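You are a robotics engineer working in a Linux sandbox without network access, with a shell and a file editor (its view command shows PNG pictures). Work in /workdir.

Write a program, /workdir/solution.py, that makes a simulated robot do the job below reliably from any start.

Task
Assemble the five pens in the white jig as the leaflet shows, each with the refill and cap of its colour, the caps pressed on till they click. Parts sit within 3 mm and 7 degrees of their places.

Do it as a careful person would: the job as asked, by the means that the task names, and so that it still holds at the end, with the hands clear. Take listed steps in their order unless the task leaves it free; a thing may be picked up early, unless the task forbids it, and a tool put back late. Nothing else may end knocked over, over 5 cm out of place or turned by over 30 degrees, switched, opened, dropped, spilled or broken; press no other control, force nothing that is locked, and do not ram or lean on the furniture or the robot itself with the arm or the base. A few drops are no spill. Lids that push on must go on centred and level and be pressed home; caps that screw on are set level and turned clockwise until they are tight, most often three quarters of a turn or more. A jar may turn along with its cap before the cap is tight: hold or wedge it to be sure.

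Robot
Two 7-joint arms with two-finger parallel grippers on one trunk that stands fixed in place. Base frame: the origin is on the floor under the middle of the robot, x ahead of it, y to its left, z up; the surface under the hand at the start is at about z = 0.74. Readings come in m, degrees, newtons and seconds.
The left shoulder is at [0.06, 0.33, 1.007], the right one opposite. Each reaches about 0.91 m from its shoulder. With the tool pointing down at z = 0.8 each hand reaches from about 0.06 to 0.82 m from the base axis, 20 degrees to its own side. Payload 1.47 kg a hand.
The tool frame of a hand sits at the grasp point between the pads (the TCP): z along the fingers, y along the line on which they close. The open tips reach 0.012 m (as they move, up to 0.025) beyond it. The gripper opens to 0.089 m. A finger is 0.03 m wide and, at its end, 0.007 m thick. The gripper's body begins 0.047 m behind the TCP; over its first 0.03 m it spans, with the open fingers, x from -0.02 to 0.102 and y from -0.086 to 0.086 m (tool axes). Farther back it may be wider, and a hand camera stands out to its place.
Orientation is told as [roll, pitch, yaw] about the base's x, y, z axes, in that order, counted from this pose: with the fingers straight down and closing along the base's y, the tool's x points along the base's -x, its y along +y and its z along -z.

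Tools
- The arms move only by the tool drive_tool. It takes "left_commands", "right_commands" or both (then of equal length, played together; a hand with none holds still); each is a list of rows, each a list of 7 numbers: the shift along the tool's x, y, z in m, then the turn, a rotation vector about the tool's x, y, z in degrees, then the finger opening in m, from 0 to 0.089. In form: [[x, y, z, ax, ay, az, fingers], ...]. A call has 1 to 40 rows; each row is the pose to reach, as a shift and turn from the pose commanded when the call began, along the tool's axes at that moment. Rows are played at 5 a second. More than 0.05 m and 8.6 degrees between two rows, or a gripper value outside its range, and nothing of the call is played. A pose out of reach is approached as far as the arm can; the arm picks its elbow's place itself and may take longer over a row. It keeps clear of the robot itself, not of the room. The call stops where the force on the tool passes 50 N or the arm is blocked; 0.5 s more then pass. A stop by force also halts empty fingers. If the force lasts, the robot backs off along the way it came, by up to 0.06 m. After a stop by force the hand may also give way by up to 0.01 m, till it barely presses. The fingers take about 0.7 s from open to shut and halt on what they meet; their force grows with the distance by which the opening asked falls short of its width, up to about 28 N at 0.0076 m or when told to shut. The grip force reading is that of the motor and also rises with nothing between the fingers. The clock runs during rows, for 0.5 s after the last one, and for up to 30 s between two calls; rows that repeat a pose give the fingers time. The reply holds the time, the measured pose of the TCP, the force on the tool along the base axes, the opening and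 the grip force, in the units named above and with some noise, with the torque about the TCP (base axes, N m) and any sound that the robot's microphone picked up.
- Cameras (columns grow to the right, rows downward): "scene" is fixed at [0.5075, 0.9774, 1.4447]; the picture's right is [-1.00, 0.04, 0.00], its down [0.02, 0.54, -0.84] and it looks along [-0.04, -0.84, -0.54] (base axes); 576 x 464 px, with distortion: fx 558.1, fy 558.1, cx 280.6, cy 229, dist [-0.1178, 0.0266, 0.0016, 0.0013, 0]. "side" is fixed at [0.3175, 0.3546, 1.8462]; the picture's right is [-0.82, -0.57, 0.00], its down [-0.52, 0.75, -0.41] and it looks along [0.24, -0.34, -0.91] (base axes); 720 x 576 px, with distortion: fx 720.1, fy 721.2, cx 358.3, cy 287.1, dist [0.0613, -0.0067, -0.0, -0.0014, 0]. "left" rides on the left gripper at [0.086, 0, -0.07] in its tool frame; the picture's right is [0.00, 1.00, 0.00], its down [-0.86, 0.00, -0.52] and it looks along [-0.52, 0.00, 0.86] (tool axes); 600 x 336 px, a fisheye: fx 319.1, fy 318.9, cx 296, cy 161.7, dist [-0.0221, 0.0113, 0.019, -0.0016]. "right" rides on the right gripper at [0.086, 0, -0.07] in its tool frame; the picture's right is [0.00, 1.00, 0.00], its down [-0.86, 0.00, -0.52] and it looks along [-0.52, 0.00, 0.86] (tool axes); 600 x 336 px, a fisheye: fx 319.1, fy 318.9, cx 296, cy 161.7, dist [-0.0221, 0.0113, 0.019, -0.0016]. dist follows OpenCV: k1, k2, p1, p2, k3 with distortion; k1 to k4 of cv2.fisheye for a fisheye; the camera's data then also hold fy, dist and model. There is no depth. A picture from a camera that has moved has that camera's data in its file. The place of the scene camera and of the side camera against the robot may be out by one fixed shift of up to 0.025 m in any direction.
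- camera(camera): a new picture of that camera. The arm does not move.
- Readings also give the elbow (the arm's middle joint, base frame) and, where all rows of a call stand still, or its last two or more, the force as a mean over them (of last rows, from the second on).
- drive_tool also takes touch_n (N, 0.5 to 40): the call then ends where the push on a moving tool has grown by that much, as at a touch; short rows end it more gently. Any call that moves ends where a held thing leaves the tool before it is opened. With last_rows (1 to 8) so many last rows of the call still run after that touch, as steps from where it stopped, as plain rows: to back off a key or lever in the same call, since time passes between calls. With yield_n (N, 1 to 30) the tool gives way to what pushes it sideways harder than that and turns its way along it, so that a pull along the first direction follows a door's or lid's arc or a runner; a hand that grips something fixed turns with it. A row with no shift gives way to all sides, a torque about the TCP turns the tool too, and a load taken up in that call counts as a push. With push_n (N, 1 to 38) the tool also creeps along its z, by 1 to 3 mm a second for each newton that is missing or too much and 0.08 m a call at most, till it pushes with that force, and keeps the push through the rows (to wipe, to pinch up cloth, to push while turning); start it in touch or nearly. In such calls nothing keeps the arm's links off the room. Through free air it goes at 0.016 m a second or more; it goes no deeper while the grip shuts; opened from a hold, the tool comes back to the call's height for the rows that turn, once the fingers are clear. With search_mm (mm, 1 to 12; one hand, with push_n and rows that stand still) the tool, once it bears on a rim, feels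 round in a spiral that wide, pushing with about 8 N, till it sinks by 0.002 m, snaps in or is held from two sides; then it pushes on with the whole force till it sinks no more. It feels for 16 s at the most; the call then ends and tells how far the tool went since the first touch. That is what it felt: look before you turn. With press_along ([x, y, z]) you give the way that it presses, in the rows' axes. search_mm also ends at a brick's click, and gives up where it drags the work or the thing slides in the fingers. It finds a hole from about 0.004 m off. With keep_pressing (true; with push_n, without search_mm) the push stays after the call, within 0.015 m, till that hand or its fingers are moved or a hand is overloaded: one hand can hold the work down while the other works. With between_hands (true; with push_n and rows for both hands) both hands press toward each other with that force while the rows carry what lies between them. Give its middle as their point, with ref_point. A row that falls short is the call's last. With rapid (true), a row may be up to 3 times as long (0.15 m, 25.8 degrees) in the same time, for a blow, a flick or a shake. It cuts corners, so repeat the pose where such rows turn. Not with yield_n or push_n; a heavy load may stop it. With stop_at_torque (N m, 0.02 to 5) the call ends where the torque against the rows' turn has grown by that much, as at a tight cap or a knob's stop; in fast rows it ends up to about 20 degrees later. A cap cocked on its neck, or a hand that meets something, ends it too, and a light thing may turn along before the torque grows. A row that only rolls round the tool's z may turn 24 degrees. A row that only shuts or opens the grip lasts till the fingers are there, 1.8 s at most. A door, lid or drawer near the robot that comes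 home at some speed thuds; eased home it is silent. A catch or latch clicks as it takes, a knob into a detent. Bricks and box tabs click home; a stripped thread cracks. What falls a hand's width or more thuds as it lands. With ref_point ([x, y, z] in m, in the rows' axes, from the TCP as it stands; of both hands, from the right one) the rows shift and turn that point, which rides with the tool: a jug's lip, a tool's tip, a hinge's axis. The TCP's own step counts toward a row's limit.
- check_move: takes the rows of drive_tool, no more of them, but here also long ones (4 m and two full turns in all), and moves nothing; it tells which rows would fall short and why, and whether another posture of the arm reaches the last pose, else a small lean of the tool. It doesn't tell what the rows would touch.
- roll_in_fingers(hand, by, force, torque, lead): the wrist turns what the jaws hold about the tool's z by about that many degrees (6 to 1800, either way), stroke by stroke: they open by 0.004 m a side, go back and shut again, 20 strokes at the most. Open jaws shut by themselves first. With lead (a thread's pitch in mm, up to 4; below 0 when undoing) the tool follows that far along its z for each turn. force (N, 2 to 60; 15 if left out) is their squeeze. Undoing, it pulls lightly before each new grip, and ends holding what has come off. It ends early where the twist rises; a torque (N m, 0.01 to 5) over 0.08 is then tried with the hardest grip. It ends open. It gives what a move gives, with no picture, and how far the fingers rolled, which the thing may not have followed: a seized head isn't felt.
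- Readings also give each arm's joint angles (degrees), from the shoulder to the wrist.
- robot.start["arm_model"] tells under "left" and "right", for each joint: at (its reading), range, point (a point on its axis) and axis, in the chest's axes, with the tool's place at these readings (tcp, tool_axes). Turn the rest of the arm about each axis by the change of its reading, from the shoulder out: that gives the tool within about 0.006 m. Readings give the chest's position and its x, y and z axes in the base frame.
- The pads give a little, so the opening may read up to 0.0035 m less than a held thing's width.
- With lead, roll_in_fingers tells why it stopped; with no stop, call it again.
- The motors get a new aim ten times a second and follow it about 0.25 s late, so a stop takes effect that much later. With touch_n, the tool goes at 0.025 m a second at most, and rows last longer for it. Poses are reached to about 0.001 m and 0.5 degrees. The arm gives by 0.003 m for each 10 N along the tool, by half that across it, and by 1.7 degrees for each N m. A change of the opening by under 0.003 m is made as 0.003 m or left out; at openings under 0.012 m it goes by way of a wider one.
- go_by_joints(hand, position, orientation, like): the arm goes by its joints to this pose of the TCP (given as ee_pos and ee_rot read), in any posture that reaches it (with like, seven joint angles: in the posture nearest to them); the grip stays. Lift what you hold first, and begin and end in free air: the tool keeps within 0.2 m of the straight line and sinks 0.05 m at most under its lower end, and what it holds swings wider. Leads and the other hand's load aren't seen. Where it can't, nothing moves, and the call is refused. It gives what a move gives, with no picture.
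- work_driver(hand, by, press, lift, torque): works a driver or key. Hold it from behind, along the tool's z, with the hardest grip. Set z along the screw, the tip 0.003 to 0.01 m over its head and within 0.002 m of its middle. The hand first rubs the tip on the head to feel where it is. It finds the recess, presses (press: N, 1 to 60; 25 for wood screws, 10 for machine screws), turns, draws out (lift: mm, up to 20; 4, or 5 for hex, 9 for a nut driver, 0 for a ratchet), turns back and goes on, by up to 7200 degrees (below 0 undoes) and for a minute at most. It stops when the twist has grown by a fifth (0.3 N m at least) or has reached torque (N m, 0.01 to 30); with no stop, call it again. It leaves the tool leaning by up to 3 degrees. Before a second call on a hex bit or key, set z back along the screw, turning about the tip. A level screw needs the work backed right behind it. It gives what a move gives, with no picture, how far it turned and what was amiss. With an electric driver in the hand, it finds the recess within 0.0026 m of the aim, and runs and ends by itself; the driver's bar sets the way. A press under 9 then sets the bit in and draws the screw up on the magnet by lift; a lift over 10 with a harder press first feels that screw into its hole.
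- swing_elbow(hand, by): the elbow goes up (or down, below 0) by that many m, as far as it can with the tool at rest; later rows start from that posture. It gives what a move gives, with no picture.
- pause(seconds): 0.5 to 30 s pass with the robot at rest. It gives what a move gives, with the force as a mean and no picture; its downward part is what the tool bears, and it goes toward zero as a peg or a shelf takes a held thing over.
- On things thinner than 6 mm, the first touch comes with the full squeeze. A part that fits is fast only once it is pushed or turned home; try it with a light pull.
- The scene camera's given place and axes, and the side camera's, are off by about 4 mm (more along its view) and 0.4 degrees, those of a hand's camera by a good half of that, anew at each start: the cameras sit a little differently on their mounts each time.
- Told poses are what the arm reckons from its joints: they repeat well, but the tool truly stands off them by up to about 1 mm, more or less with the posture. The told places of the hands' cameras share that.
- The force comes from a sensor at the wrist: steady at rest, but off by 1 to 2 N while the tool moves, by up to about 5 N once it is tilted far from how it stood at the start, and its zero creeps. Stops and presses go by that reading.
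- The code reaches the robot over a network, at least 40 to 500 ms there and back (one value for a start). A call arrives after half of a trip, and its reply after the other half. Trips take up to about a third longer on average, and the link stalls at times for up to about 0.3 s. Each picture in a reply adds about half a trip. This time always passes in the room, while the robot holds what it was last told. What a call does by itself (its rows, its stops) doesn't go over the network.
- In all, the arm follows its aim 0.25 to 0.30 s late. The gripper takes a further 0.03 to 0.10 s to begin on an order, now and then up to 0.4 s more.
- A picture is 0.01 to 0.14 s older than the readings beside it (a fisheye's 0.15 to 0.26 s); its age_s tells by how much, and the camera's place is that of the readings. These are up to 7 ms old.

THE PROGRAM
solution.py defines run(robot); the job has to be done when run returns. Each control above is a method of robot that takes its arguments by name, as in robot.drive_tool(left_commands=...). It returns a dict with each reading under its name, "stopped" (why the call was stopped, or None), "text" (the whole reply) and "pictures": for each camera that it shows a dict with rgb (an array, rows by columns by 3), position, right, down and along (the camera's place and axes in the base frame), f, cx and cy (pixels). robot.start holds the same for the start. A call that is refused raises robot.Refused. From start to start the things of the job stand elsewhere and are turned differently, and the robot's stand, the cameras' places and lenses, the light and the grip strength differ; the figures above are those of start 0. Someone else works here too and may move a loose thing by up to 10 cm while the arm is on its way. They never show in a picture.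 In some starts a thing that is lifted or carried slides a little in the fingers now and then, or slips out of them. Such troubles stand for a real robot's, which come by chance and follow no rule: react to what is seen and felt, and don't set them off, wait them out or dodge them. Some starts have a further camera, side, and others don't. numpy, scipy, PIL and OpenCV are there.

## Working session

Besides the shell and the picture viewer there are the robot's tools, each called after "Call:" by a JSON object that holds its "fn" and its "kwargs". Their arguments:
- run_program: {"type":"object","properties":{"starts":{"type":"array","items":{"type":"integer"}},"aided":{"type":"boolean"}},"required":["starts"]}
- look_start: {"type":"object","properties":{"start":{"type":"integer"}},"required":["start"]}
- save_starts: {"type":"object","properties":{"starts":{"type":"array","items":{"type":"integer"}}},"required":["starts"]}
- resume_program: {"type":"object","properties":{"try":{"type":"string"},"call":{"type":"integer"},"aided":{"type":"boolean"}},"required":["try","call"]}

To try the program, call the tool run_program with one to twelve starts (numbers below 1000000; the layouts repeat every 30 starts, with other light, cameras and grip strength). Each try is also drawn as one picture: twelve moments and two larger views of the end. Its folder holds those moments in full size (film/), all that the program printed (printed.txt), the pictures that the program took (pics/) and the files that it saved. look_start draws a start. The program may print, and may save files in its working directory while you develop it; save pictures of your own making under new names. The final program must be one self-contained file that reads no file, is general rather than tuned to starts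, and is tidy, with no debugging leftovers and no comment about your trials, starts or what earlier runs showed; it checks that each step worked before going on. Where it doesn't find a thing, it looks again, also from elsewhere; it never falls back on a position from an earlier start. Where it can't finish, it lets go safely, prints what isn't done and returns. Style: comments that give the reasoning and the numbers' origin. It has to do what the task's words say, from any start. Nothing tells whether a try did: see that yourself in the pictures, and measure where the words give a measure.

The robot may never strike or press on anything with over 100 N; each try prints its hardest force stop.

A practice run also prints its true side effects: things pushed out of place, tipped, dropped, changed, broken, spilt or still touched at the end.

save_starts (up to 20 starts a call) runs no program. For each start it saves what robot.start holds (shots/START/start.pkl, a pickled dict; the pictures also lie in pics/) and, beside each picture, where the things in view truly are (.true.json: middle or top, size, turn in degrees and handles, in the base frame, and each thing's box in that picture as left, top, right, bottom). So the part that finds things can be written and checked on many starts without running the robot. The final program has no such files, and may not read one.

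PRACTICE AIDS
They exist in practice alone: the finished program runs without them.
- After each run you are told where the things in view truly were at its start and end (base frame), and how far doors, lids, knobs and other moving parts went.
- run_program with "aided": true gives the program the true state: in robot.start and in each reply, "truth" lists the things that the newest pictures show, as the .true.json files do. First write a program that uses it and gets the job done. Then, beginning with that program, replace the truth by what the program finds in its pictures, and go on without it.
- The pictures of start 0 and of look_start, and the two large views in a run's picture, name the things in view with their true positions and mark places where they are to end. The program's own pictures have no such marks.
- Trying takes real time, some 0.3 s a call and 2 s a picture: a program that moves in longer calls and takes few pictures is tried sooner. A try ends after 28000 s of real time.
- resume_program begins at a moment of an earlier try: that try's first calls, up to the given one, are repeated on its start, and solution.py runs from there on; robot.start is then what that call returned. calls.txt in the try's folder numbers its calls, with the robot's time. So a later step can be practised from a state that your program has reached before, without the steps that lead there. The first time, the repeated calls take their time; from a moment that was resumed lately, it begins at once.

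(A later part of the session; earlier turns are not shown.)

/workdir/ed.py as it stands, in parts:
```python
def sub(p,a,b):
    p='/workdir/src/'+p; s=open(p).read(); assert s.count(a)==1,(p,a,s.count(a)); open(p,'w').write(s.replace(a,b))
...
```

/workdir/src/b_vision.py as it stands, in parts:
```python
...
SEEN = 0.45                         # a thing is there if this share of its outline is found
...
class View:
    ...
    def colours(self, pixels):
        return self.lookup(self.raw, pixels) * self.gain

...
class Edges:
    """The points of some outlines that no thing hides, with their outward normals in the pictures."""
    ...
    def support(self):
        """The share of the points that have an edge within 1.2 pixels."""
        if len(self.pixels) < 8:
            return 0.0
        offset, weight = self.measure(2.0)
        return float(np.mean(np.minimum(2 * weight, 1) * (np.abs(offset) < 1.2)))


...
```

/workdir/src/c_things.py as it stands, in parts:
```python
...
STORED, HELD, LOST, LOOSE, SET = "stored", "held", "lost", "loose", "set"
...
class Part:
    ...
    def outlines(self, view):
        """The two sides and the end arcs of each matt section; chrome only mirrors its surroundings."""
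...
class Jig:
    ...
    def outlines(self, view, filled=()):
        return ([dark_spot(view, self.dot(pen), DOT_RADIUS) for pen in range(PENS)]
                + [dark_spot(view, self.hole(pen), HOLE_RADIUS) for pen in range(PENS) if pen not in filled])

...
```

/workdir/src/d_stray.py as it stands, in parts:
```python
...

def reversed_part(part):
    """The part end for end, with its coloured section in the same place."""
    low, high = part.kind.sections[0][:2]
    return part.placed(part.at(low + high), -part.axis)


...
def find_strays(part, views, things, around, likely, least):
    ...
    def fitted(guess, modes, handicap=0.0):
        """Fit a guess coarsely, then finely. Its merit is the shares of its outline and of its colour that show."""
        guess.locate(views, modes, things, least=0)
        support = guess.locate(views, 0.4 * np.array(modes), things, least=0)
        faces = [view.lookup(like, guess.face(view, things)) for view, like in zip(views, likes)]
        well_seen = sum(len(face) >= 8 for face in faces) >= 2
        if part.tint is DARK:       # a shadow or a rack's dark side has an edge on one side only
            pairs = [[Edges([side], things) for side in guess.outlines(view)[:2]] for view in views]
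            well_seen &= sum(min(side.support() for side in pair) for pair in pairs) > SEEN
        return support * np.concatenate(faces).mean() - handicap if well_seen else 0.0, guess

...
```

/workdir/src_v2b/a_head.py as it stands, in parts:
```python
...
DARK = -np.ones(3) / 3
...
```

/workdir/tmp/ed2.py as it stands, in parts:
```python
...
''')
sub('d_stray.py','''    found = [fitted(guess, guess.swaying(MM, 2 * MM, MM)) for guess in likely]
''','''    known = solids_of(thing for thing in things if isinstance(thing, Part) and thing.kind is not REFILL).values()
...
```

```bash
cd /workdir && cat src/f_cell.py src/g_plan.py
```

```text
# ---------------------------------------------------------------- finding things
CLOSE = 55 * MM                     # with the TCP this far above a part, the camera still takes in all of it


class Cell:
    """The work place and what is known of it."""

    def __init__(self, robot):
        self.link = Link(robot)
        self.left, self.right = self.hands = Hand(self.link, "left"), Hand(self.link, "right")
        self.racks = {self.right: Rack((RING, CAP), TABLE + 14 * MM),
                      self.left: Rack((BARREL, REFILL), TABLE + 36 * MM)}
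        self.parts = [part for rack in self.racks.values() for part in rack.parts]
        self.jig = self.leaflet = None

    def things(self, without=None):
        """All whose place is known, but for one rack and what stands in it."""
        racks = [rack for rack in self.racks.values() if rack.found and rack is not without]
        return [self.jig, *racks, *(part for rack in racks for part in rack.stored),
                *(part for part in self.parts if part.state in (LOOSE, SET))]

    def obstacles(self, point, part=None):
        """The solids near a point, but for the part to be gripped and what stands in line with the point."""
        def counts(solid):
            if isinstance(solid, Cylinder) and solid.axis[2] > UPRIGHT:
                if np.linalg.norm((solid.foot + (solid.low + solid.high) / 2 * solid.axis - point)[:2]) < 8 * MM:
                    return False
            return solid.distance(level(point, TABLE)[None])[0] < 0.2

        # The leaflet leans back by 30 degrees. Its ends are not known, but no part lies under it.
        edge = self.jig.at(max(self.leaflet, self.jig.behind(point) + 0.02), 0, TABLE)
        leaflet = Cylinder(edge, turn(self.jig.yaw) @ [-0.866, 0, 0.5], -1, 0, 1)
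        return [leaflet, *filter(counts, solids_of(thing for thing in self.things() if thing is not part).values())]

    def in_pen(self, kind, pen):
        return next((part for part in self.parts if (part.state, part.kind, part.pen) == (SET, kind, pen)), None)

    def seat(self, part):
        return level(self.jig.hole(part.pen), part.kind.seated)

    def use(self, hand):
        """Only one hand is over the work at a time."""
        for other in self.hands:
            if other is not hand:
                other.park()
        return hand

    def nearest(self, point):
        """The hand at work, unless the other one is clearly nearer."""
        return self.use(min(self.hands, key=lambda hand: np.linalg.norm(point - hand.shoulder) + 0.02 * hand.parked))

    # ---- at the start

    def search(self, hand, find, places, what):
        """Look down on the table from one place after the other until find(view) gives something."""
        for place in places:
            pose = self.use(hand).facing(np.array(place), -10)
            hand.travel(pose._replace(yaw=min(pose.yaw, 0)), OVERHEAD, opening=WIDE)
            found = find(hand.look())
            if found:
                return found
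        raise Trouble(f"{what} is nowhere to be seen")

    def calibrate(self, hand, twist):
        """Find the jig, then the camera's true place on the hand from views of it all round.

        Returns the colours of the dots.
        """
        places = [(x, hand.side * y, 1.02) for x in (0.53, 0.62, 0.43) for y in (0.04, -0.08, 0.16)]
        jig = self.search(hand, Jig.find, places, "the jig")
        inward = unit(level(hand.shoulder - jig.middle, 0))
        low = hand.facing(level(jig.middle, 0.92) + 0.02 * inward, twist).position
        # Turns on the spot show the tool's axis; height and lean tell shift from tilt.
        poses = [hand.facing(low, twist - swing) for swing in (0, 45, 90)]
        poses += [hand.facing(low + 0.09 * UP + 0.03 * inward, twist - 20),
                  hand.facing(low - 0.03 * UP, twist, -25), hand.facing(low - 0.03 * UP, twist)]
        views = []
        for pose in poses:
            hand.go(pose)
            views.append(hand.look())
        # The told mount is a few mm out, so the jig is first fitted to each view by itself.
        seen = [jig.moved(*fit(lambda values: (jig.moved(*values).outlines(view), ()), [4 * MM, 4 * MM, 1])[0])
                for view in views]
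        mount, jig = self.adjust(views, seen)

        def trace(values):
            moved = jig.moved(*values[6:])
            return [line for view in views for line in moved.outlines(view.mounted(mount + values[:6]))], ()

        values, support = fit(trace, [2 * MM] * 3 + [0.3] * 3 + [2 * MM] * 2 + [0.5], search=False)
        if support < 0.7:
            raise Trouble(f"the {hand.name} camera's views of the jig do not agree")
        hand.mount, jig = mount + values[:6], jig.moved(*values[6:])
        self.jig = self.jig or jig
        hand.offset = hand.offset + self.jig.middle - jig.middle
        self.leaflet = jig.find_leaflet(views[3].mounted(hand.mount))
        view = views[0].mounted(hand.mount)
        white = np.array([jig.dot(pen) + PITCH / 2 * LEFT for pen in range(1, PENS)])
        hand.gain = view.gain = 150 / np.median(view.lookup(view.raw, view.project(white)), axis=0)
        return view.colours(view.project(jig.spots()[PENS:]))

    @staticmethod
    def adjust(views, seen):
        """The mount and the one jig that explain where the jig appeared in each view."""
        def misfit(values):
            points = seen[0].moved(*values[6:]).spots()
            return np.concatenate([(view.mounted(values[:6]).project(points) - view.project(jig.spots())).ravel()
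                                   for view, jig in zip(views, seen)] + [values / spread])

        spread = np.array([3 * MM] * 3 + [0.3] * 3 + [5 * MM] * 2 + [1])
        values = least_squares(misfit, np.zeros(9), x_scale=spread, loss="soft_l1").x
        return values[:6], seen[0].moved(*values[6:])

    def find_rack(self, hand, twist=-10):
        """Search for this hand's rack, at its last known place first. Returns a close view of it."""
        rack = self.racks[hand]
        things = self.things(without=rack)
        places = [(x, hand.side * y, 1.04) for y in (0.22, 0.34, 0.10) for x in (0.50, 0.62, 0.38)]
        if rack.found:
            places.insert(0, level(rack.middle - 0.06 * AHEAD, 1.04))
        self.search(hand, lambda view: rack.find(view, things), places, rack.name)
        # Seen from aside of the rows, the parts do not hide each other.
        yaw = min(rack.yaw - 35, hand.bearing(rack.middle)) + twist
        hand.go(hand.within_reach(Pose(level(rack.middle, 0.96) - 0.02 * turn(yaw)[:, 0], 0, yaw)))
        view = hand.look()
        if not (rack.follow([view], things) or rack.find(view, things)):
            raise Trouble(f"{rack.name} is lost again")
        return view

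    def read_colours(self, rack, view, dots):
        """Give each barrel, refill and cap the pen whose dot has its colour."""
        for kind in rack.kinds:
            if kind is RING:
                continue
            parts = [part for part in rack.parts if part.kind is kind]
            paints = [view.colours(part.face(view, self.things())) for part in parts]
            unlike = np.array([np.linalg.norm(chroma(np.median(paint, axis=0)) - chroma(dots), axis=1)
                               if len(paint) > 3 else np.ones(PENS) for paint in paints])
            pens = linear_sum_assignment(unlike)[1]
            # Four clear colours also settle the fifth.
            if np.sum(unlike[range(PENS), pens] < np.sort(unlike)[:, 1]) < PENS - 1:
                raise Trouble(f"the colours of the {kind.name}s are unclear")
            for part, pen in zip(parts, pens):
                colour = chroma(dots[pen])
                part.pen, part.tint = pen, unit(colour) if np.linalg.norm(colour) > 0.15 else DARK

    def survey(self, hand):
        """Calibrate a hand and get to know its rack; from other sides if that fails."""
        for twist in (-8, -25, -45):
            try:
                dots = self.calibrate(hand, twist)
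                return self.read_colours(self.racks[hand], self.find_rack(hand, twist), dots)
            except Trouble as trouble:
                print(f"Looking again: {trouble}.")
        raise Trouble(f"the {hand.name} hand cannot make out the kit")

    # ---- during the work

    def look_down(self, hand, place, height, twist):
        """A view of a place, with the open hand over it at this height or as low as there is room."""
        solids = self.obstacles(place)
        poses = (hand.facing(level(place, height + lift), twist) for lift in np.arange(0, 0.3, 5 * MM))
        hand.travel(next(pose for pose in poses if room(pose, WIDE, solids).min() > 12 * MM), opening=WIDE)
        return hand.look()

    def orbit(self, place, height):
        """Views from four sides, by turning the hand on the spot."""
        hand, twists = self.nearest(place), [-10, -100, -190, -280]
        return [self.look_down(hand, place, height, twist)
                for twist in (twists[::-1] if hand.yaw - hand.bearing(place) < -150 else twists)]

    def close_views(self, part):
        return self.orbit(part.middle, max(part.foot[2], part.top[2]) + CLOSE)

    def sightings(self, part):
        """Copies of a part wherever it is seen: first where it last was, then all round the jig."""
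        others = [self.jig.at(x, y) for x in (-0.16, 0.02) for y in (0, 0.2, -0.2)]
        for place in [part.foot, *sorted(others, key=lambda other: np.linalg.norm(other - part.foot))]:
            views = self.orbit(place, OVERHEAD)
            for hand, rack in self.racks.items():
                near = np.linalg.norm((rack.middle - place)[:2]) < ROLL
                if near and not rack.follow(views, self.things(without=rack)):
                    self.find_rack(hand)
            likely = [part.placed(foot) for foot in (part.rack.home(part), self.seat(part))]
            for guess in find_strays(part, views, self.things(), place, likely, SEEN / 2)[:2]:
                yield from find_strays(part, self.close_views(guess), self.things(), guess.middle, likely, SEEN)[:1]

    def seek(self, part):
        """Find a part whose place is in doubt. Returns whether that worked."""
        best = None
        for found in self.sightings(part):
            # What has been tried twice in vain may be an illusion, and counts only if nothing else shows.
            fresh = sum(np.linalg.norm(found.middle - place) < 10 * MM for place in part.vain) < 2
            best = found if fresh else best or found
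            if fresh:
                break
        if best:
            at_home = best.upright and np.linalg.norm(best.top - part.placed(part.rack.home(part)).top) < 5 * MM
            part.foot, part.axis, part.state = best.foot, best.axis, STORED if at_home else LOOSE
        return best is not None

    def sight_pen(self, view, pen, held=()):
        """Measure the hole of a pen and what stands in it. Returns the hole's middle and whether all was seen."""
        things = [*self.things(), *held]
        filled = [other for other in range(PENS) if self.in_pen(BARREL, other)]
        values, support = fit(lambda values: (self.jig.moved(*values, 0).outlines(view, filled), things), [MM, MM])
        hole = self.jig.moved(*values * (support > SEEN), 0).hole(pen)
        barrel, refill, ring, cap = (self.in_pen(kind, pen) for kind in KINDS)
        supports = []
        if cap:                     # it hides the rest
            return hole, cap.locate([view], cap.swaying(MM, 2 * MM), things) > SEEN
        if barrel:                  # it rocks in its hole
            top, barrel.foot = barrel.top, level(hole, BARREL.seated)
            if ring:                # it hides most of the barrel, and rides on it with 1 mm of play
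                supports.append(ring.locate([view], shifting(1.5 * MM), things))
                barrel.axis = unit(ring.foot - barrel.foot)
                barrel.locate([view], barrel.swaying(0.5 * MM, 0.7 * MM), things)
            else:
                barrel.axis = unit(top - barrel.foot)
                supports.append(barrel.locate([view], barrel.swaying(0.7 * MM, 1.5 * MM), things))
        if refill:                  # it leans on the neck
            refill.foot, refill.axis = barrel.at(REFILL.seated - BARREL.seated), barrel.axis
            supports.append(refill.locate([view], refill.swaying(0.7 * MM, 3 * MM), things))
        return hole, min(supports, default=1) > SEEN

    def sight_cap(self, cap):
        """Measure a cap on its pen: the clip from its own side, the lean from there and from across."""
        hand, side = self.nearest(cap.top), cap.clip
        for _ in range(12):
            twist = (side - 180 - hand.bearing(cap.top)) % 360 - 360       # the camera stands opposite to the yaw
            view = self.look_down(hand, cap.middle, cap.top[2] + CLOSE, twist)
            clip = cap.find_clip(view) if self.sight_pen(view, cap.pen)[1] else None
            if clip is not None and abs(wrap(clip - side)) < 12:
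                other = self.look_down(hand, cap.middle, cap.top[2] + CLOSE, twist + (75 if twist < -100 else -75))
                if cap.locate([view, other], cap.swaying(2 * MM, 3 * MM), self.things()) > SEEN:
                    cap.clip = cap.find_clip(view) or clip
                    return
            side = side + 40 if clip is None else clip
        raise Trouble(f"the clip of {cap} is not seen")


# ---------------------------------------------------------------- how to take hold
GAP = 10 * MM                       # the fingers open this much wider than a part
HOVER = 25 * MM                     # a part is carried this far above what it has to pass
OPEN_TABLE = -0.16                  # from the jig's holes, about halfway to the table's edge
SLANT = 45                          # the most that the tool may lean before its camera or wrist comes too low


class Hold(namedtuple("Hold", "foot axis station")):
    """How a part lies in the fingers: its foot and axis in the tool frame, and where on it the pads are."""

    @property
    def lean(self):
        """How far the tool has to lean outward for the part to be upright."""
        return np.degrees(np.arctan2(-self.axis[0], -self.axis[2]))

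    def carrying(self, foot, yaw):
        """The tool's pose that holds the part upright with its foot at this place."""
        pose = Pose(foot, -self.lean, yaw)
        return pose.at(foot - pose.axes @ self.foot)

    def taking(self, part, yaw):
        """The tool's pose that gets this hold on the part where it is."""
        ahead, _, up = UP if part.upright else part.axis @ turn(yaw)
        pose = Pose(part.foot, wrap(np.degrees(np.arctan2(ahead, up)) - self.lean), yaw)
        return pose.at(part.at(self.station) - pose.axes @ (self.foot + self.station * self.axis))


def end_hold(kind, lean, tips, aside=0.0):
    """From its top end: the part so far aside of the middle of the pads, which reach down to tips."""
    axis = tool_axes(0, -lean, 0).T @ UP
    station = (max(tips, 0) + min(kind.length, tips + 2 * PAD)) / 2
    # The corner of the pad on the camera's side is the hand's lowest point.
    depth = (station - tips + np.array([PAD - aside, 0, FINGERTIP]) @ axis) / axis[2]
    return Hold(np.array([aside, 0, depth]) - station * axis, axis, station)


def cross_hold(kind, lean, station):
    """From its side: the lowest corners of the pads just reach the table that the part lies on."""
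    axis = tool_axes(0, -lean, 0).T @ UP
    below = np.sign(lean) * np.cross(LEFT, axis)
    corner = np.array([PAD * np.sign(below[0].round(3)), 0, FINGERTIP])
    return Hold(corner - (kind.width / 2 + 0.5 * MM) * below - station * axis, axis, station)


def grips(part):
    """The ways to hold a part as (price, hold, gap). Prices weigh against strain and crowding."""
    kind = part.kind
    holds = [(0.4 * lean, end_hold(kind, lean, kind.tips)) for lean in range(0, STEEP, 4)]
    if part.state != LOOSE:
        return [(price, hold, GAP) for price, hold in holds]
    # On bare ground, or in a crowd, the fingertips cannot go so far down. Beside
    # a wall, or in a leaning tool, only a corner of the pads gets at the part.
    shallow, corner = max(kind.length - 12 * MM, MM), PAD - 5 * MM
    holds += [(5, end_hold(kind, 0, shallow)), (8, end_hold(kind, 0, shallow, -corner))]
    holds += [(8 + 0.4 * lean, end_hold(kind, lean, shallow, corner)) for lean in range(0, STEEP, 4)]
    if not part.upright:
        holds.append((10, cross_hold(kind, SLANT, kind.station)))
        # With any other hold the part cannot be stood upright, and has to be laid down anew first.
        low, high = kind.sections[0][:2]
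        stations = np.linspace(low, high, 7)[1:-1]
        for side, tilt, station in itertools.product((1, -1), range(-SLANT, SLANT + 1, 15), stations):
            price = 30 + 0.1 * abs(tilt) + 0.15 * abs(station - kind.length / 2) / MM
            if side * (90 + tilt) != SLANT:
                holds.append((price, cross_hold(kind, side * (90 + tilt), station)))
    return sorted([(price + extra, hold, gap) for price, hold in holds for extra, gap in ((0, GAP), (6, GAP / 2))],
                  key=lambda grip: grip[0])


def easiest(hand, poses, lift, opening, solids):
    """The pose with the least strain for the arm and the most room for the hand, as (cost, pose)."""
    best = np.inf, None
    for strain, pose in sorted(((hand.strain(pose, lift), pose) for pose in poses), key=lambda pair: pair[0]):
        if strain >= best[0]:
            break
        # Fingertips may just touch what a part lies on. Otherwise 4 mm of room are safe, and 8 welcome.
        gaps = room(pose.at(pose.position + 3 * MM * UP), opening, solids) / MM
        if gaps.min() > 1.5 and lowest(pose) > TABLE - 2 * MM and abs(pose.pitch) < SLANT + 5:
            cost = strain + np.sum(8 * np.maximum(4 - gaps, 0) + 0.5 * np.maximum(8 - gaps, 0))
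            best = min(best, (cost, pose), key=lambda pair: pair[0])
    return best


Plan = namedtuple("Plan", "cost hand hold gap take put")     # take, put: yaws; put is None for laying down
Stroke = namedtuple("Stroke", "hand first last sink")        # sink: how far it goes on below the first touch
ASIDE = np.array([0, 6, -6, 11, -11, 14, -14]) * MM          # beside a wall only a finger's edge gets at a part
ALL_ROUND = np.arange(-420, 100, 5)
TURNS = np.array([-720, -360, 0])


class Planner(Cell):
    """Chooses hands, holds and yaws."""

    def skyline(self):
        """The height at which a part's foot is carried."""
        return HOVER + max([JIG_TOP] + [thing.top[2] for thing in self.things() if isinstance(thing, Part)])

    def yaws(self, part):
        """The choices of yaw as (price, yaws for taking, yaws for setting)."""
        if part.kind is CAP and part.state == STORED:
            # The clip points along the rack, and has to point away from the dot. Both yaws
            # are thus off by the same angle; past 25 degrees the clip would meet a pad.
            return [(0.1 * abs(off), part.rack.yaw + off + TURNS, self.jig.yaw + off + TURNS)
                    for off in sorted(range(-25, 26, 5), key=abs)]
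        if part.state == SET:       # a cap that is turned with its pen, by a quarter turn at the most
            stroke = np.clip(wrap(self.jig.yaw - part.clip), -90, 90)
            return [(20 * max(abs(np.sin(np.radians(yaw - part.clip))) - 0.4, 0), [yaw], [yaw + stroke])
                    for yaw in ALL_ROUND]
        return [(0, ALL_ROUND if part.upright else heading(part.axis) + np.arange(-540, 181, 180), ALL_ROUND)]

    def plan(self, part):
        """The best way to take the part from where it is, and to set it if that hold allows."""
        kind, seat, high = part.kind, self.seat(part), self.skyline()
        at_part, at_seat = self.obstacles(part.middle, part), self.obstacles(seat, part)
        freed = level(seat, min(kind.freed, kind.entry))
        random = np.random.default_rng(part.misses)
        best = Plan(np.inf, *[None] * 5)
        for (price, hold, gap), hand, (extra, takes, puts) in itertools.product(
                grips(part), self.hands, self.yaws(part)):
            # Each rack has its hand. After a miss, chance brings other holds into play.
            own = self.racks[hand] is part.rack if part.state == STORED else not hand.parked
            cost = price + extra + (0 if own else 20 if part.state == STORED else 3) + 5 * part.misses * random.random()
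            if cost >= best.cost:
                continue
            trouble, take = easiest(hand, [hold.taking(part, yaw) for yaw in takes], high - part.foot[2],
                                    kind.width + gap, at_part)
            cost, put = cost + trouble, None
            if cost < best.cost and -1 < hold.lean < SLANT + 1:
                trouble, put = easiest(hand, [hold.carrying(freed, yaw) for yaw in puts], high - freed[2],
                                       kind.width + GAP, at_seat)
                cost += trouble
            if cost < best.cost:
                best = Plan(cost, hand, hold, gap, take.yaw, put and put.yaw)
        return best

    def outward(self, part, solids, ways):
        """Level shifts along these headings that bring a fallen part nearer to free table, the best first."""
        line, open_table = part.at(np.linspace(0, part.kind.length, 12)), self.jig.at(OPEN_TABLE, 0, TABLE)

        def gaps(shift):
            return np.min([solid.distance(line + shift) for solid in solids], axis=0)

        def worth(shift):
            """50 mm from all else a part is free."""
            return (np.minimum(gaps(shift), 50 * MM).mean() - 0.03 * np.linalg.norm(shift)
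                    - 0.1 * np.linalg.norm(part.middle + shift - open_table))

        # The part may graze what it touches already, but must not be driven into anything.
        shifts, tight, present = [], min(gaps(0 * UP).min(), part.kind.width / 2) - MM, worth(0 * UP)
        for way in ways:
            steps = np.outer(np.cumsum(np.arange(4, 20)) * MM, turn(way)[:, 0])
            shifts += itertools.takewhile(lambda shift: gaps(shift).min() > tight, steps)
        return sorted((shift for shift in shifts if worth(shift) > present + MM), key=worth, reverse=True)

    def stroke(self, tips, crossing, shift, sink, solids):
        """A free way for the shut fingertips from this point by this shift, with their width along crossing."""
        ways = [(hand, Pose(tips + FINGERTIP * UP, 0, yaw))
                for hand in self.hands for yaw in heading(crossing) + np.arange(-540, 181, 180)]
        for hand, first in sorted(ways, key=lambda way: way[0].strain(way[1], HOVER) + 3 * way[0].parked):
            path = between(first, [first.at(first.position + shift)], 10 * MM)
            if all(easiest(hand, [pose], HOVER, 0, solids)[1] for pose in [first, *path[::-1]]):
                return Stroke(hand, first, path[-1], sink)
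        return None

    def pushing(self, part):
        """How to push a fallen part along with the back of a finger."""
        solids = self.obstacles(part.middle, part)
        walls = {round(heading(part.axis)), *(solid.yaw for solid in solids if isinstance(solid, Block))}
        # It keeps its course only if pushed within 25 degrees of lengthwise or crosswise.
        ways = [wall + quarter for wall in walls for quarter in range(0, 360, 90)
                if not 0.42 < abs(part.axis @ turn(wall + quarter)[:, 0]) < 0.9]
        for shift, aside in itertools.product(self.outward(part, solids, ways), ASIDE):
            ahead, left, _ = turn(heading(shift)).T
            along = part.axis @ ahead
            aim = part.foot if part.upright or along > 0.5 else part.top if along < -0.5 else part.middle
            tips = aim + aside * left - part.bulge * UP
            while room(Pose(tips + (FINGERTIP + 3 * MM) * UP, 0, heading(left)), 0, part.solids().values()).min() < MM:
                tips = tips - MM * ahead
            stroke = self.stroke(tips - 2 * MM * ahead, left, shift + 3 * MM * ahead, -MM, solids)
            if stroke:
                return stroke
        return None

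    def rolling(self, part):
        """How to roll a fallen part along under the fingertips, which press on it with about 3 N."""
        solids, kind, side = self.obstacles(part.middle, part), part.kind, across(part.axis)[0]
        stations = [kind.length] if part.upright else kind.length * np.array([0.5, 0.35, 0.65, 0.2, 0.8])
        starts = [(aside, part.at(station) + part.bulge * UP + aside * side) for aside in ASIDE for station in stations]
        starts = [(aside, tips) for aside, tips in starts if self.stroke(tips, side, 0 * UP, 0, solids)]
        ways = heading(side) + np.arange(0, 360, 10)
        for shift, (aside, tips) in itertools.product(self.outward(part, solids, ways), starts):
            roll = shift @ side     # what rolls goes half as far as the fingertips, and falls back under them
            if abs(aside + roll) < max(PAD - 3 * MM, abs(aside) + 0.1 * MM):
                stroke = self.stroke(tips, side, shift + roll * side, 2.5 * MM, solids)
                if stroke:
                    return stroke
        return None

    def over(self, hand, point):
        """The easiest pose with the middle between the fingertips at this point."""
        for lean in range(0, STEEP, 4):
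            poses = [Pose(point, -lean, yaw) for yaw in ALL_ROUND]
            poses = [pose.at(point - FINGERTIP * pose.axes[:, 2]) for pose in poses]
            cost, pose = easiest(hand, poses, HOVER, 0, self.obstacles(point))
            if cost < 10:
                return pose
        raise Trouble(f"the {hand.name} hand cannot get over {point.round(3)}")
```

```bash
cd /workdir && cat src/h_work.py src/z_dev.py
```

```text
# ---------------------------------------------------------------- the work
TRIES = 16                          # picks and searches for one part
PIVOT = TABLE + 22 * MM             # a pen rocks in its hole about this height


class Assembly(Planner):
    """The steps of the job."""

    def __init__(self, robot):
        super().__init__(robot)
        self.hold = None            # of the part that a hand has at present

    # ---- picking

    def sight(self, view, part):
        """Measure a part that is about to be gripped."""
        modes = part.swaying(0.5 * MM, 1.5 * MM) if part.state == STORED else part.sliding(1.5 * MM)
        if part.locate([view], modes, self.things()) < SEEN:
            raise Trouble(f"{part} is not where it was")

    def grasp(self, part, plan):
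        """Shut the fingers on a part as planned."""
        if plan.hand is None:
            raise Trouble(f"no hand can get at {part}")
        hand, kind = self.use(plan.hand), part.kind
        pose = plan.hold.taking(part, plan.take)
        above = pose.position[2] + max(part.foot[2], part.top[2]) + (15 if part.upright else 30) * MM - lowest(pose)
        hand.travel(pose.at_height(above), opening=kind.width + plan.gap)
        view = hand.look()
        if part.state == STORED:
            part.rack.follow([view], self.things(without=part.rack))
        self.sight(view, part)
        # If the rack was moved, a neighbour may stand in the part's place.
        if np.sum(view.lookup(view.likeness(part.tint), part.face(view, self.things())) - 0.25) < 0:
            raise Trouble(f"something else is in the place of {part}")
        pose, aim = plan.hold.taking(part, plan.take), part.at(plan.hold.station)
        hand.go(pose.at_height(above))
        hand.follow([pose], 5 * MM, touch_n=4)
        if hand.position[2] > pose.position[2] + 2.5 * MM:
            raise Trouble(f"the fingers met something above {part}")
        # Things may have been moved meanwhile, so the fingers shut only on what is seen between them.
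        if part.upright:
            self.sight(hand.look(), part)
        if np.linalg.norm(part.at(plan.hold.station) - aim) > 3 * MM:
            raise Trouble(f"{part} has moved")
        hand.grip(0)
        # A cap's clip adds 3 mm where a pad meets it.
        if not -2 * MM < hand.opening - kind.width < (4.5 if kind is CAP else 2) * MM:
            hand.grip(kind.width + plan.gap)
            raise Trouble(f"the fingers missed {part}")
        flat = [1, 0, 1]            # the pads centre it
        self.hold = Hold(flat * (hand.axes.T @ (part.foot - hand.position)), unit(flat * (hand.axes.T @ part.axis)),
                         plan.hold.station)

    def shove(self, part, stroke):
        """Feel down with the shut fingertips, and draw them along at that height."""
        hand, first, last, sink = stroke
        self.use(hand).travel(first.at(first.position + HOVER * UP), opening=0)
        hand.follow([first.at(first.position - 4 * MM * UP)], 2 * MM, touch_n=3)
        if hand.position[2] > first.position[2] + 5 * MM:
            raise Trouble(f"the fingers met something near {part}")
        height = hand.position[2] - sink
        hand.follow([first.at_height(height), last.at_height(height)], 5 * MM, touch_n=10)
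        part.foot, part.state, part.misses = hand.position, LOST, part.misses + 1

    def put_down(self, hand):
        """Lay what the hand holds on free table, as flat as may be, with its foot away from the robot."""
        part, hold = hand.held, self.hold
        solids = solids_of(self.things()).values()
        place = max((self.jig.at(x, y, TABLE) for x in (OPEN_TABLE, -0.2) for y in (0, 0.04, -0.04, 0.08, -0.08)),
                    key=lambda place: min(0.1, *(solid.distance(place[None])[0] for solid in solids)))
        if part.kind in (RING, CAP) and abs(hold.lean) < STEEP:         # these can stand
            pitch, yaw = -hold.lean, 0
        else:
            lying = 90 if hold.lean > -SLANT / 2 else -90
            pitch, yaw = np.clip(lying - hold.lean, -SLANT, SLANT), self.jig.yaw + 90 + lying
        pose = Pose(place, pitch, hand.bearing(place) - 180 + wrap(yaw - hand.bearing(place) + 180))
        laid = part.placed(pose.axes @ hold.foot, pose.axes @ hold.axis)        # counted from the TCP
        below = min(min(laid.foot[2], laid.top[2]) - laid.bulge, lowest(pose.at_height(0)))
        pose = pose.at(level(place - laid.middle, TABLE - below))
        hand.travel(pose.at(pose.position + HOVER * UP), OVERHEAD)
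        hand.follow([pose.at(pose.position - MM * UP)], 3 * MM, touch_n=3)
        hand.grip(part.kind.width + GAP)
        part.foot, part.state = place, LOST

    # ---- setting

    def sight_held(self, hand, view, doubt):
        """Measure how the part lies in the fingers now.

        One camera cannot tell every motion from every other. But a part slides
        downward, by its weight, and a bump turns it about where it is gripped.
        """
        part, hold = hand.held, self.hold
        part.foot, part.axis = hand.position + hand.axes @ hold.foot, hand.axes @ hold.axis
        side, length = hand.axes[:, 1], part.kind.length
        ahead = np.cross(side, part.axis)
        swing = np.radians(4 if doubt else 1) * ahead
        aside = (0.8 if doubt else 0.4) * MM * side
        modes = [(6 * MM * UP, 6 * MM * UP), (-hold.station * swing, (length - hold.station) * swing),
                 (0.5 * MM * ahead, 0.5 * MM * ahead), (aside, aside), (0.005 * length * side, 0 * UP)]
        if part.locate([view], modes, ()) < SEEN:
            raise Trouble(f"{part} is not seen in the fingers")
        self.hold = hold._replace(foot=hand.axes.T @ (part.foot - hand.position), axis=hand.axes.T @ part.axis)

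    def way_in(self, part, hole):
        """The way of the part's foot, from above what it has to pass down to where it is let go."""
        kind = part.kind
        if kind is BARREL:
            return [level(hole, JIG_TOP + 10 * MM), level(hole, kind.freed)]
        neck = self.in_pen(BARREL, part.pen).top
        if kind is REFILL:
            return [neck + 10 * MM * UP, level(neck, kind.freed)]
        # Ring and cap first catch the leaning refill's top, then draw it to the barrel's axis.
        catch = level(0.8 * self.in_pen(REFILL, part.pen).top + 0.2 * neck, REFILL_TOP)
        return [catch + 10 * MM * UP, catch - 6 * MM * UP, neck + 8 * MM * UP, level(neck, kind.freed)]

    def lower(self, hand, yaw, stray):
        """Carry the held part to its pen and lower it into its place. Returns the hole's middle."""
        part = hand.held
        kind, hole = part.kind, self.jig.hole(part.pen)
        # The way leads in front of the jig, not over the pens.
        start, end = ((point - self.jig.middle) @ turn(self.jig.yaw)[:, 1] for point in (hand.position, hole))
        via = [self.hold.carrying(self.jig.at(-0.1, y, self.skyline()), yaw)
               for y in (np.clip(start, -0.12, 0.12), end)]
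        hover = self.hold.carrying(level(hole, kind.entry + HOVER), yaw)
        hand.travel(hover, via[0].position[2], via)
        for attempt in range(7):
            view = hand.look()
            self.sight_held(hand, view, stray or attempt > 0)
            hole, _ = self.sight_pen(view, part.pen, [part])
            # After two misses the aim itself is in doubt, so the tries go round it.
            aside = turn(100 * attempt)[:, 0] * (0.4 * attempt * MM if attempt > 1 else 0)
            poses = [self.hold.carrying(foot + aside, yaw) for foot in self.way_in(part, hole)]
            hand.go(poses[0])
            hand.follow(poses[1:], 3 * MM, touch_n=4)
            if (hand.position + hand.axes @ self.hold.foot)[2] < kind.caught:
                return hole
            hand.rise(poses[0].position[2], 10 * MM)
            hand.go(self.hold.carrying(level(hole, kind.entry + HOVER), yaw))
        raise Trouble(f"{part} does not go into its place")

    def press(self, hand, pose, limit):
        """Push down in steps of about 2 N till the click or this force; then take the load off.

        Each step also takes back how far the arm has given way to the side.
        """
        def step(down):
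            hand.drive([hand.row(pose.at_height(hand.position[2] - down))] * 2)

        zero, start, clicks = hand.load, hand.position[2], self.link.clicks
        for _ in range(25):
            step(2 * MM)
            if self.link.clicks > clicks or hand.load - zero > limit or start - hand.position[2] > 8 * MM:
                break
        for _ in range(6):
            if hand.load - zero < 2:
                break
            step(-min(0.6 * (hand.load - zero), 6) * MM)

    def set_held(self, hand, yaw, stray):
        """Put the held part in its place, press a cap on if the hold is firm enough, and let go."""
        part, clicks = hand.held, self.link.clicks
        kind = part.kind
        hole = self.lower(hand, yaw, stray)
        upright = self.hold.carrying(hole, yaw)
        if kind is CAP and self.hold.lean < STEEP and self.link.clicks == clicks:
            self.press(hand, upright, 30)
        if kind in (RING, CAP):     # these leave the pen as they were led
            hand.follow([upright.at_height(hand.position[2])])
        hand.grip(kind.width + GAP)
        part.foot, part.axis, part.state = level(hole, kind.seated), UP, LOST
        hand.rise(max(part.top[2], kind.entry, hand.position[2] - FINGERTIP) + 15 * MM + FINGERTIP)
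        self.confirm(hand, part)

    def confirm(self, hand, part):
        """Look whether the part and those below it sit in their places."""
        view_point = level(self.seat(part), max(part.top[2], part.kind.entry) + 15 * MM)
        if abs(hand.pose.pitch) > STEEP or np.linalg.norm(hand.position - view_point) > 2 * FINGERTIP:
            hand.travel(self.over(hand, view_point), opening=part.kind.width + GAP)
        part.state, part.clip = SET, self.jig.yaw
        if not self.sight_pen(hand.look(), part.pen)[1]:
            raise Trouble(f"{part} is not seen in its place")

    def push(self, part, limit):
        """Press on the top of a standing part with the shut fingertips."""
        hand, clicks = self.nearest(part.top), self.link.clicks
        pose = self.over(hand, part.top)
        hand.travel(pose.at(pose.position + 12 * MM * UP), opening=0)
        hand.follow([pose.at(pose.position - 4 * MM * UP)], 2 * MM, touch_n=3)
        if self.link.clicks == clicks:
            self.press(hand, pose, limit)
        hand.rise(pose.position[2] + 15 * MM, 10 * MM)

    def twist(self, cap):
        """Take a finished pen by its cap, stand it upright and turn its clip the right way."""
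        plan = self.plan(cap)
        self.grasp(cap, plan)
        foot, hand = level(cap.at(PIVOT - cap.foot[2]), cap.foot[2]), plan.hand
        try:
            hand.follow([self.hold.carrying(foot, yaw) for yaw in np.linspace(plan.take, plan.put, 5)], touch_n=20)
        finally:
            hand.grip(CAP.width + GAP)
        cap.foot, cap.axis, cap.clip = foot, UP, cap.clip + hand.yaw - plan.take

    # ---- one part, and all of them

    def advance(self, part):
        """Do what brings the part nearer to its seat from where it is."""
        kind, seat = part.kind, self.seat(part)
        if part.state == LOOSE and part.upright and np.linalg.norm((part.top - seat)[:2]) < 10 * MM:
            if abs(part.foot[2] - kind.seated) < 3.5 * MM:              # it fell into its place
                return self.confirm(self.nearest(seat), part)
            if kind is REFILL and part.foot[2] < kind.caught and part.misses < 3:       # it hangs in the barrel
                self.push(part, 4)
                part.state = LOST
                return None
        stray, plan = part.state == LOOSE, self.plan(part)
        if stray and plan.cost > 60:            # more than laying it down anew, plus a pad within 2 mm of something
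            # Where one way has not freed the part, the other gets its turn.
            for way in (self.pushing, self.rolling)[::1 if part.misses % 2 else -1]:
                stroke = way(part)
                if stroke:
                    return self.shove(part, stroke)
        self.grasp(part, plan)
        plan.hand.held, part.state = part, HELD
        return self.put_down(plan.hand) if plan.put is None else self.set_held(plan.hand, plan.put, stray)

    def let_go(self):
        """Put down what a hand still holds."""
        for hand in self.hands:
            if hand.held:
                try:
                    self.put_down(hand)
                except Trouble as trouble:
                    print(f"Letting go: {trouble}.")
                    hand.grip(hand.opening + GAP)

    def install(self, part):
        """Bring a part to its seat from wherever it is or falls. Returns whether that worked."""
        clicks = self.link.clicks
        for _ in range(TRIES):
            try:
                if part.state == LOST and not self.seek(part):
                    print(f"Searched everywhere for {part}.")
                    return False
                self.advance(part)
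                if part.state == SET and part.kind is CAP and self.link.clicks == clicks:
                    self.push(part, 28)
                    if self.link.clicks == clicks:
                        raise Trouble(f"{part} did not click")
                if part.state == SET:
                    return True
            except Trouble as trouble:
                print(f"Trying again: {trouble}.")
                part.vain += [part.middle] * (part.state == LOOSE)
                self.let_go()
                part.state, part.misses = LOST, part.misses + 1
        return False

    def true_up(self, cap):
        """A pen can spin and lean in its hole. Bring its cap within half of the allowed 7 degrees and 3 mm."""
        for _ in range(TRIES):
            try:
                self.sight_cap(cap)
                aside = np.linalg.norm(cap.axis[:2]) * (cap.middle[2] - PIVOT)
                if abs(wrap(cap.clip - self.jig.yaw)) < 3.5 and aside < 1.5 * MM:
                    return True
                self.twist(cap)
            except Trouble as trouble:
                print(f"Trying again: {trouble}.")
                cap.misses += 1
        return False

    def work(self):
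        """Do the job, kind by kind as the leaflet shows. Returns what is not done."""
        for hand in self.hands:
            hand.park()
        for hand in self.racks:
            self.survey(hand)
        undone = {}
        for kind in KINDS:
            for part in self.parts:
                if part.kind is kind and part.pen not in undone and not self.install(part):
                    undone[part.pen] = f"{part} is not in its place"
        for pen in range(PENS):
            if pen not in undone and not self.true_up(self.in_pen(CAP, pen)):
                undone[pen] = f"pen {pen + 1} does not stand true"
        return list(undone.values())


def run(robot):
    job = Assembly(robot)
    try:
        undone = job.work()
    except Trouble as trouble:
        undone = [str(trouble)]
    for hand in job.hands:
        hand.park()
    print("Not done: " + "; ".join(undone) + "." if undone else "All five pens are assembled.")




# ======== development hooks (not part of the final program)
import pickle, time, traceback, functools
np.set_printoptions(suppress=True,linewidth=250)
_N=[0]; _CELL=[None]; _TRUTH=[None]
def _f(v):
    if isinstance(v,Hold): return f"Hold(foot {np.round(v.foot*1000,1)} lean {v.lean:.1f} side {np.degrees(v.axis[1]):.1f} st {v.station*1000:.0f})"
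    if isinstance(v,Hand): return v.name
    if isinstance(v,Pose): return f'Pose({v.position.round(4)} p{v.pitch:.0f} y{v.yaw:.0f})'
    if isinstance(v,Part): return f"{v}[{v.state} mid {v.middle.round(4)} ax {v.axis.round(2)}]"
    if isinstance(v,tuple): return '('+', '.join(_f(a) for a in v)+')'
    if isinstance(v,np.ndarray): return str(v.round(4)).replace('\n','')
    if isinstance(v,View): return 'view'
    if isinstance(v,float): return '%.4g'%v
    return str(v)
_LOG=open('log.txt','w')
_print=print
def _log(*a): _print('%6.1f'%_CELL[0].link.reading['time_s'],*a,file=_LOG,flush=True)
_init=Cell.__init__
def _i(self,robot): _init(self,robot); _CELL[0]=self
Cell.__init__=_i
def _picture(self,camera):
    r=self.robot.camera(camera=camera); _TRUTH[0]=r.get('truth'); self.last=r['pictures'][camera]; return self.last
Link.picture=_picture
_lk=Hand.look
def _look(self):
    view=_lk(self); _N[0]+=1; c=_CELL[0]; view.n=_N[0]
    pickle.dump(dict(picture=self.link.last,position=self.position,axes=self.axes,opening=self.opening,mount=self.mount,gain=self.gain,offset=self.offset,truth=_TRUTH[0],hand=self.name,
        leaflet=c.leaflet,jig=c.jig and (*c.jig.middle[:2],c.jig.yaw),racks=[(r.found,r.pose) for r in c.racks.values()],
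        parts=[(p.state,p.pen,p.foot,p.axis,p.tint,p.misses) for p in c.parts],hold=getattr(c,'hold',None) and tuple(c.hold)),open('v%03d.pkl'%_N[0],'wb'))
    _log('   look',_N[0],self.name,_f(self.position),self.read('ee_rot'))
    return view
Hand.look=_look
_call=Link.call
def _c(self,control,**a):
    try: s=_call(self,control,**a)
    except Trouble: _log('   REFUSED',control,a); raise
    r=self.reading; n=a.get('hand') or ('left' if 'left_commands' in a else 'right'); g={k:v for k,v in a.items() if 'commands' not in k and control=='drive_tool'}
    _log('   drive' if s or g or r.get('heard') or abs(r[n+'_contact_force'][2])>3 else '     .',control[:2],len(a.get(n+'_commands',())),g,r[n+'_ee_pos'],r[n+'_ee_rot'],'F',r[n+'_contact_force'],'op',r[n+'_opening'],'J',np.round(r[n+'_joint angles']).astype(int),(s or '')[:70],r.get('heard') or '')
    return s
Link.call=_c
def _true(p,r=0.015):
    e=''
    for th in _TRUTH[0] or []:
        if p.kind.name in th['name'] and 'centre' in th and np.linalg.norm(np.array(th['centre'])-p.middle)<r:
            e=f"true-est {np.round((np.array(th['centre'])-p.middle)*1000,1)} tilt {th['tilt']} yaw {th.get('yaw')}"
    return e
_loc=Part.locate
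def _l(self,views,modes,things,**k):
    f,t=self.foot,self.top; s=_loc(self,views,modes,things,**k)
    if 'least' not in k: _log('   locate',self,'%.2f'%s,'dfoot',np.round((self.foot-f)*1000,1),'dtop',np.round((self.top-t)*1000,1),'tilt %.1f'%np.degrees(np.arccos(self.axis[2])),_true(self))
    return s
Part.locate=_l
def _wrap(cls,name,after=None):
    f=getattr(cls,name)
    def g(self,*a,**k):
        t=time.process_time(); r=f(self,*a,**k); _log(name,*[str(x) for x in a if isinstance(x,Part)],'->',_f(r),after(self,*a) if after else '','(%.1fs)'%(time.process_time()-t)); return r
    setattr(cls,name,g)
_wrap(Planner,'plan')
_wrap(Planner,'rolling'); _wrap(Planner,'pushing')
_wrap(Cell,'sight_cap',lambda s,p:'CLIP %.1f off %s'%(wrap(p.clip-s.jig.yaw),np.round(p.axis[:2]*(p.middle[2]-PIVOT)*1000,1))+_true(p))
for n in ('grasp','sight_held'): _wrap(Assembly,n,lambda s,*a:_f(s.hold))
for n in ('set_held','put_down','press','push','install','twist','true_up','shove'): _wrap(Assembly,n)
_wrap(Cell,'seek',lambda s,p:_f(p)+_true(p,0.03))
_wrap(Cell,'calibrate',lambda s,h,*a:(_f(h.mount),_f(h.offset),_f(s.jig.middle),_f(s.jig.yaw),_f(h.gain),_f(s.leaflet)))
_wrap(Cell,'read_colours',lambda s,r,*a:[int(p.pen) for p in r.parts])
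_wrap(Rack,'find',lambda s,*a:_f(s.pose)); _wrap(Rack,'follow',lambda s,*a:_f(s.pose))
_ti=Trouble.__init__
def _t(self,*a): _ti(self,*a); _log('TROUBLE',*a); _log(_CELL[0].link.reading['text'][:1500] if 'reach' in a[0] else '')
Trouble.__init__=_t
def print(*a,**k): _log("PRINT",*a); (a[0].startswith(("Trying","Letting")) or _print(*a,"[v%d]"%_N[0]))
_fs=find_strays
def find_strays(part,views,things,around,likely,least):
    t=time.process_time(); r=_fs(part,views,things,around,likely,least); _log('strays',views[0].n,[_f(p) for p in r],'(%.1fs)'%(time.process_time()-t)); return r
# forced drops: DROPS = {kind name: how many}
_DROP={}
def _arm(cell,counts):
    rng=np.random.default_rng(int(abs(cell.link.reading['left_ee_pos'][0])*1e4)+counts.get('seed',0))
    for kind in KINDS:
        for k in rng.permutation(5)[:counts.get(kind.name,0)]: _DROP[kind.name,int(k)]=rng.uniform(0.05,1)
_dr=Hand.drive
def _d(self,rows,**g):
    p=self.held; key=p and (p.kind.name,p.slot)
    if key in _DROP and not g and np.linalg.norm(rows[-1][:2])>0.06:
        k=int(_DROP.pop(key)*(len(rows)-3)); R=[[*map(float,r),0.0 if i<k else 0.032] for i,r in enumerate(rows)]
        self.link.call('drive_tool',**{self.name+'_commands':R}); _log('FORCED DROP',p,k,len(rows)); rows=[[0]*6]
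    return _dr(self,rows,**g)
Hand.drive=_d
DROPS={}
_wk=Assembly.work
def _w(self): _arm(self,DROPS); return _wk(self)
Assembly.work=_w

_run=run
def run(robot):
    try: _run(robot)
    except Exception:
        t=traceback.format_exc(); _log(t); _print('CRASH',t[-500:])
```

```bash
cd /workdir && cat ed.py && cat tmp/reg.py && python3 - <<'E'
from ed import *
sub('d_stray.py','''        if part.tint is DARK:       # a shadow or a rack's dark side has an edge on one side only
            pairs = [[Edges([side], things) for side in guess.outlines(view)[:2]] for view in views]
            well_seen &= sum(min(side.support() for side in pair) for pair in pairs) > SEEN
''','''        # On its worse side black has under 0.6 of the ground's brightness, a shadow along a wall over 0.7.
        if part.tint is DARK and not guess.upright and dimness(guess, views, things) > 0.62:
            handicap += 0.3
''')
sub('d_stray.py','''def reversed_part(part):''','''def dimness(part, views, things):
    """The part's brightness as a share of the ground's beside it: on its worse side, in the best view."""
    shares = [1.0]
    for view in views:
        sides = [Edges([side], things) for side in part.outlines(view)[:2]]
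        if all(len(side.pixels) >= 8 for side in sides):
            inner, outer = ([np.median(view.colours(side.pixels + reach * side.normals).mean(axis=1))
                             for side in sides] for reach in (-2, 3))
            shares.append(np.divide(inner, outer).max())
    return min(shares)


def reversed_part(part):''')
sub('h_work.py','''        hand, first, last, sink = stroke
''','''        hand, first, last, sink = stroke
''')
sub('h_work.py','''        part.foot, part.state, part.misses = hand.position, LOST, part.misses + 1
''','''        part.vain.append(part.middle)
        part.foot, part.state, part.misses = hand.position, LOST, part.misses + 1
''')
E
./exp.sh e3; (timeout 570 python3 tmp/reg.py 20 > tmp/reg20.txt 2>&1; tail -60 tmp/reg20.txt)
```

```text
def sub(p,a,b):
    p='/workdir/src/'+p; s=open(p).read(); assert s.count(a)==1,(p,a,s.count(a)); open(p,'w').write(s.replace(a,b))
def cut(p,a,b,new):
    p='/workdir/src/'+p; s=open(p).read(); i=s.index(a); j=s.index(b,i) if b else len(s); open(p,'w').write(s[:i]+new+s[j:])
import sys; sys.path.insert(0,'/workdir')
import os; os.environ['OMP_NUM_THREADS']=os.environ['OPENBLAS_NUM_THREADS']='1'
from dv import *
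import re,multiprocessing as mp
cv2.setNumThreads(1)
def cases(runs):
  for run in runs:
    for d in sorted(glob.glob('/workdir/runs/%03d_start*'%run)):
        st=d.split('start')[1]; L=open(d+'/log.txt').read().split('\n'); pend=[]; seen=[]
        for l in L:
            m=re.search(r'strays (\d+) (.*)',l)
            if m:
                r=re.search(r'mid \[(.*?)\] ax \[(.*?)\]',m[2]); pend.append((int(m[1]),r and np.array(r[1].split(),float)))
            m=re.search(r'seek the (\w+) of pen (\d) -> (\w+) .*mid \[(.*?)\]',l)
            if m:
                mid=np.array(m[4].split(),float)
                if not any(np.linalg.norm(mid-x)<0.03 for x in seen):
                    for n,old in pend[:4]: yield run,st,n,m[1],int(m[2])-1,old,mid if m[3]=='True' else None
                seen.append(mid); pend=[]
def one(a):
    run,st,n,kn,pen,old,final=a; V=[rv(run,n+i,st) for i in range(4)]; c=world(V[0]); p=[p for p in c.parts if p.kind.name==kn and p.pen==pen][0]; p.state=LOST
    around=np.mean([v.position for v in V],axis=0); far=abs(around[2]-OVERHEAD)<0.005; O=level(c.jig.middle,TABLE)
    r=find_strays(p,V,c.things(),around,[p.placed(f) for f in (p.rack.home(p),c.seat(p))],SEEN/2 if far else SEEN)
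    T=[np.array(t['centre']) for v in V for t in v.truth if kn in t['name'] and 'centre' in t]
    K=[q.middle for q in c.things() if isinstance(q,Part) and q.kind is p.kind]
    T=[t for t in T if all(np.linalg.norm(t-k)>0.008 for k in K)]
    ref=T[0] if T and kn!='cap' else final
    f=lambda m:'-' if m is None else '?%s'%np.round((m-O)*1000).astype(int) if ref is None else 'ok' if np.linalg.norm(m-ref)<(0.012 if far else 0.004) else 'BAD%s'%np.round((m-O)*1000).astype(int)
    new=[f(s.middle) for s in r[:2]]
    return f(old),new,'%d:%s:%d %s%d %s ref %s d%s'%(run,st,n,kn,pen+1,'far' if far else 'near',None if ref is None else np.round((ref-O)*1000).astype(int),'' if ref is None else int(1000*np.linalg.norm((ref-around)[:2])))
if __name__=='__main__':
    with mp.Pool(2) as P: R=P.map(one,list(cases(map(int,sys.argv[1:]))),1)
    print(len(R),'both ok',sum(o=='ok' and n[:1]==['ok'] for o,n,s in R),'extra false seconds',sum(len(n)>1 and n[0]=='ok' and n[1]!='ok' for o,n,s in R))
    for o,n,s in R:
        if not(o=='ok' and n[:1]==['ok']): print(s,'old',o,'new',*n)
100 both ok 66 extra false seconds 6
20:10:189 cap4 far ref [ -14 -203   44] d43 old ok new BAD[  -5 -209   15]
20:12:172 ring3 near ref [ -68 -163   18] d0 old BAD[   8 -227   28] new ok ok
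20:13:103 refill4 far ref [-252 -223    3] d311 old BAD[ 27 -44   3] new BAD[ 28 -49  16]
20:13:107 refill4 near ref [-252 -223    3] d331 old - new
20:13:111 refill4 near ref [-252 -223    3] d442 old - new
20:13:115 refill4 far ref [-252 -223    3] d351 old BAD[ 59 148   3] new BAD[ 99 147   3] BAD[ 79 147   3]
20:13:171 refill4 far ref [-252 -223    3] d397 old BAD[ 27 -30   3] new BAD[27  7  3] BAD[ 27 -19   3]
20:13:175 refill4 near ref [-252 -223    3] d339 old BAD[110 146   3] new
20:13:253 refill5 near ref [160  36   3] d161 old BAD[120 168  54] new BAD[120 168  55] BAD[120 168  54]
20:13:257 refill5 near ref [160  36   3] d160 old BAD[120 168  54] new BAD[120 168  54] BAD[120 168  54]
20:13:309 refill2 near ref [160  36   3] d165 old BAD[159 168  54] new BAD[159 168  55] BAD[159 168  54]
20:13:313 refill2 far ref [160  36   3] d162 old BAD[160 168  54] new BAD[160 168  54] BAD[160 168  54]
20:6:25 barrel4 far ref [-66 103   7] d156 old BAD[-69  86  25] new BAD[-73  87  21] ok
20:6:143 cap2 far ref [-288   62    7] d289 old - new
20:6:147 cap2 far ref [-288   62    7] d314 old - new
20:6:151 cap2 far ref [-288   62    7] d337 old BAD[ 3 49 74] new BAD[ 7 48 69] BAD[ 7 48 69]
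20:6:155 cap2 near ref [-288   62    7] d291 old - new
20:7:95 refill4 far ref [-149   65    3] d178 old BAD[-76 123   3] new
20:7:182 cap4 far ref [   7 -213   21] d172 old BAD[-90 113   7] new
20:7:186 cap4 near ref [   7 -213   21] d339 old - new
20:7:190 cap4 near ref [   7 -213   21] d340 old - new
20:7:194 cap4 far ref [   7 -213   21] d213 old BAD[  9 128  30] new BAD[  9 128  30]
20:8:25 barrel4 far ref [-47 -92   7] d71 old BAD[-49 -75  18] new ok
20:8:138 ring3 far ref [ -66 -114    4] d1 old BAD[ -45 -128    9] new BAD[ -45 -128    9] BAD[ 2  1 80]
20:8:142 ring3 near ref [ -66 -114    4] d25 old BAD[  40 -236   29] new ok ok
20:8:232 cap2 far ref [-228   -5    7] d231 old - new
20:8:236 cap2 far ref [-228   -5    7] d247 old BAD[-27  41  43] new
20:8:240 cap2 near ref [-228   -5    7] d205 old - new
20:8:244 cap2 far ref [-228   -5    7] d320 old - new
20:9:37 barrel3 far ref [ 14 155   7] d155 old BAD[  7 147  20] new BAD[  4 147  21] BAD[ -7 172   7]
20:9:103 refill5 far ref [ -64 -154    3] d98 old BAD[ -61 -166    3] new BAD[ -61 -166    3]
20:9:112 refill5 far ref [  19 -333   13] d206 old BAD[  13 -284   34] new BAD[  14 -293   34] BAD[   4 -287   34]
20:9:148 ring1 far ref [-62  46   4] d2 old BAD[-23 157   8] new BAD[-23 157   8]
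20:9:152 ring1 near ref [-62  46   4] d117 old BAD[-21 157   9] new ok BAD[-21 158   9]
```

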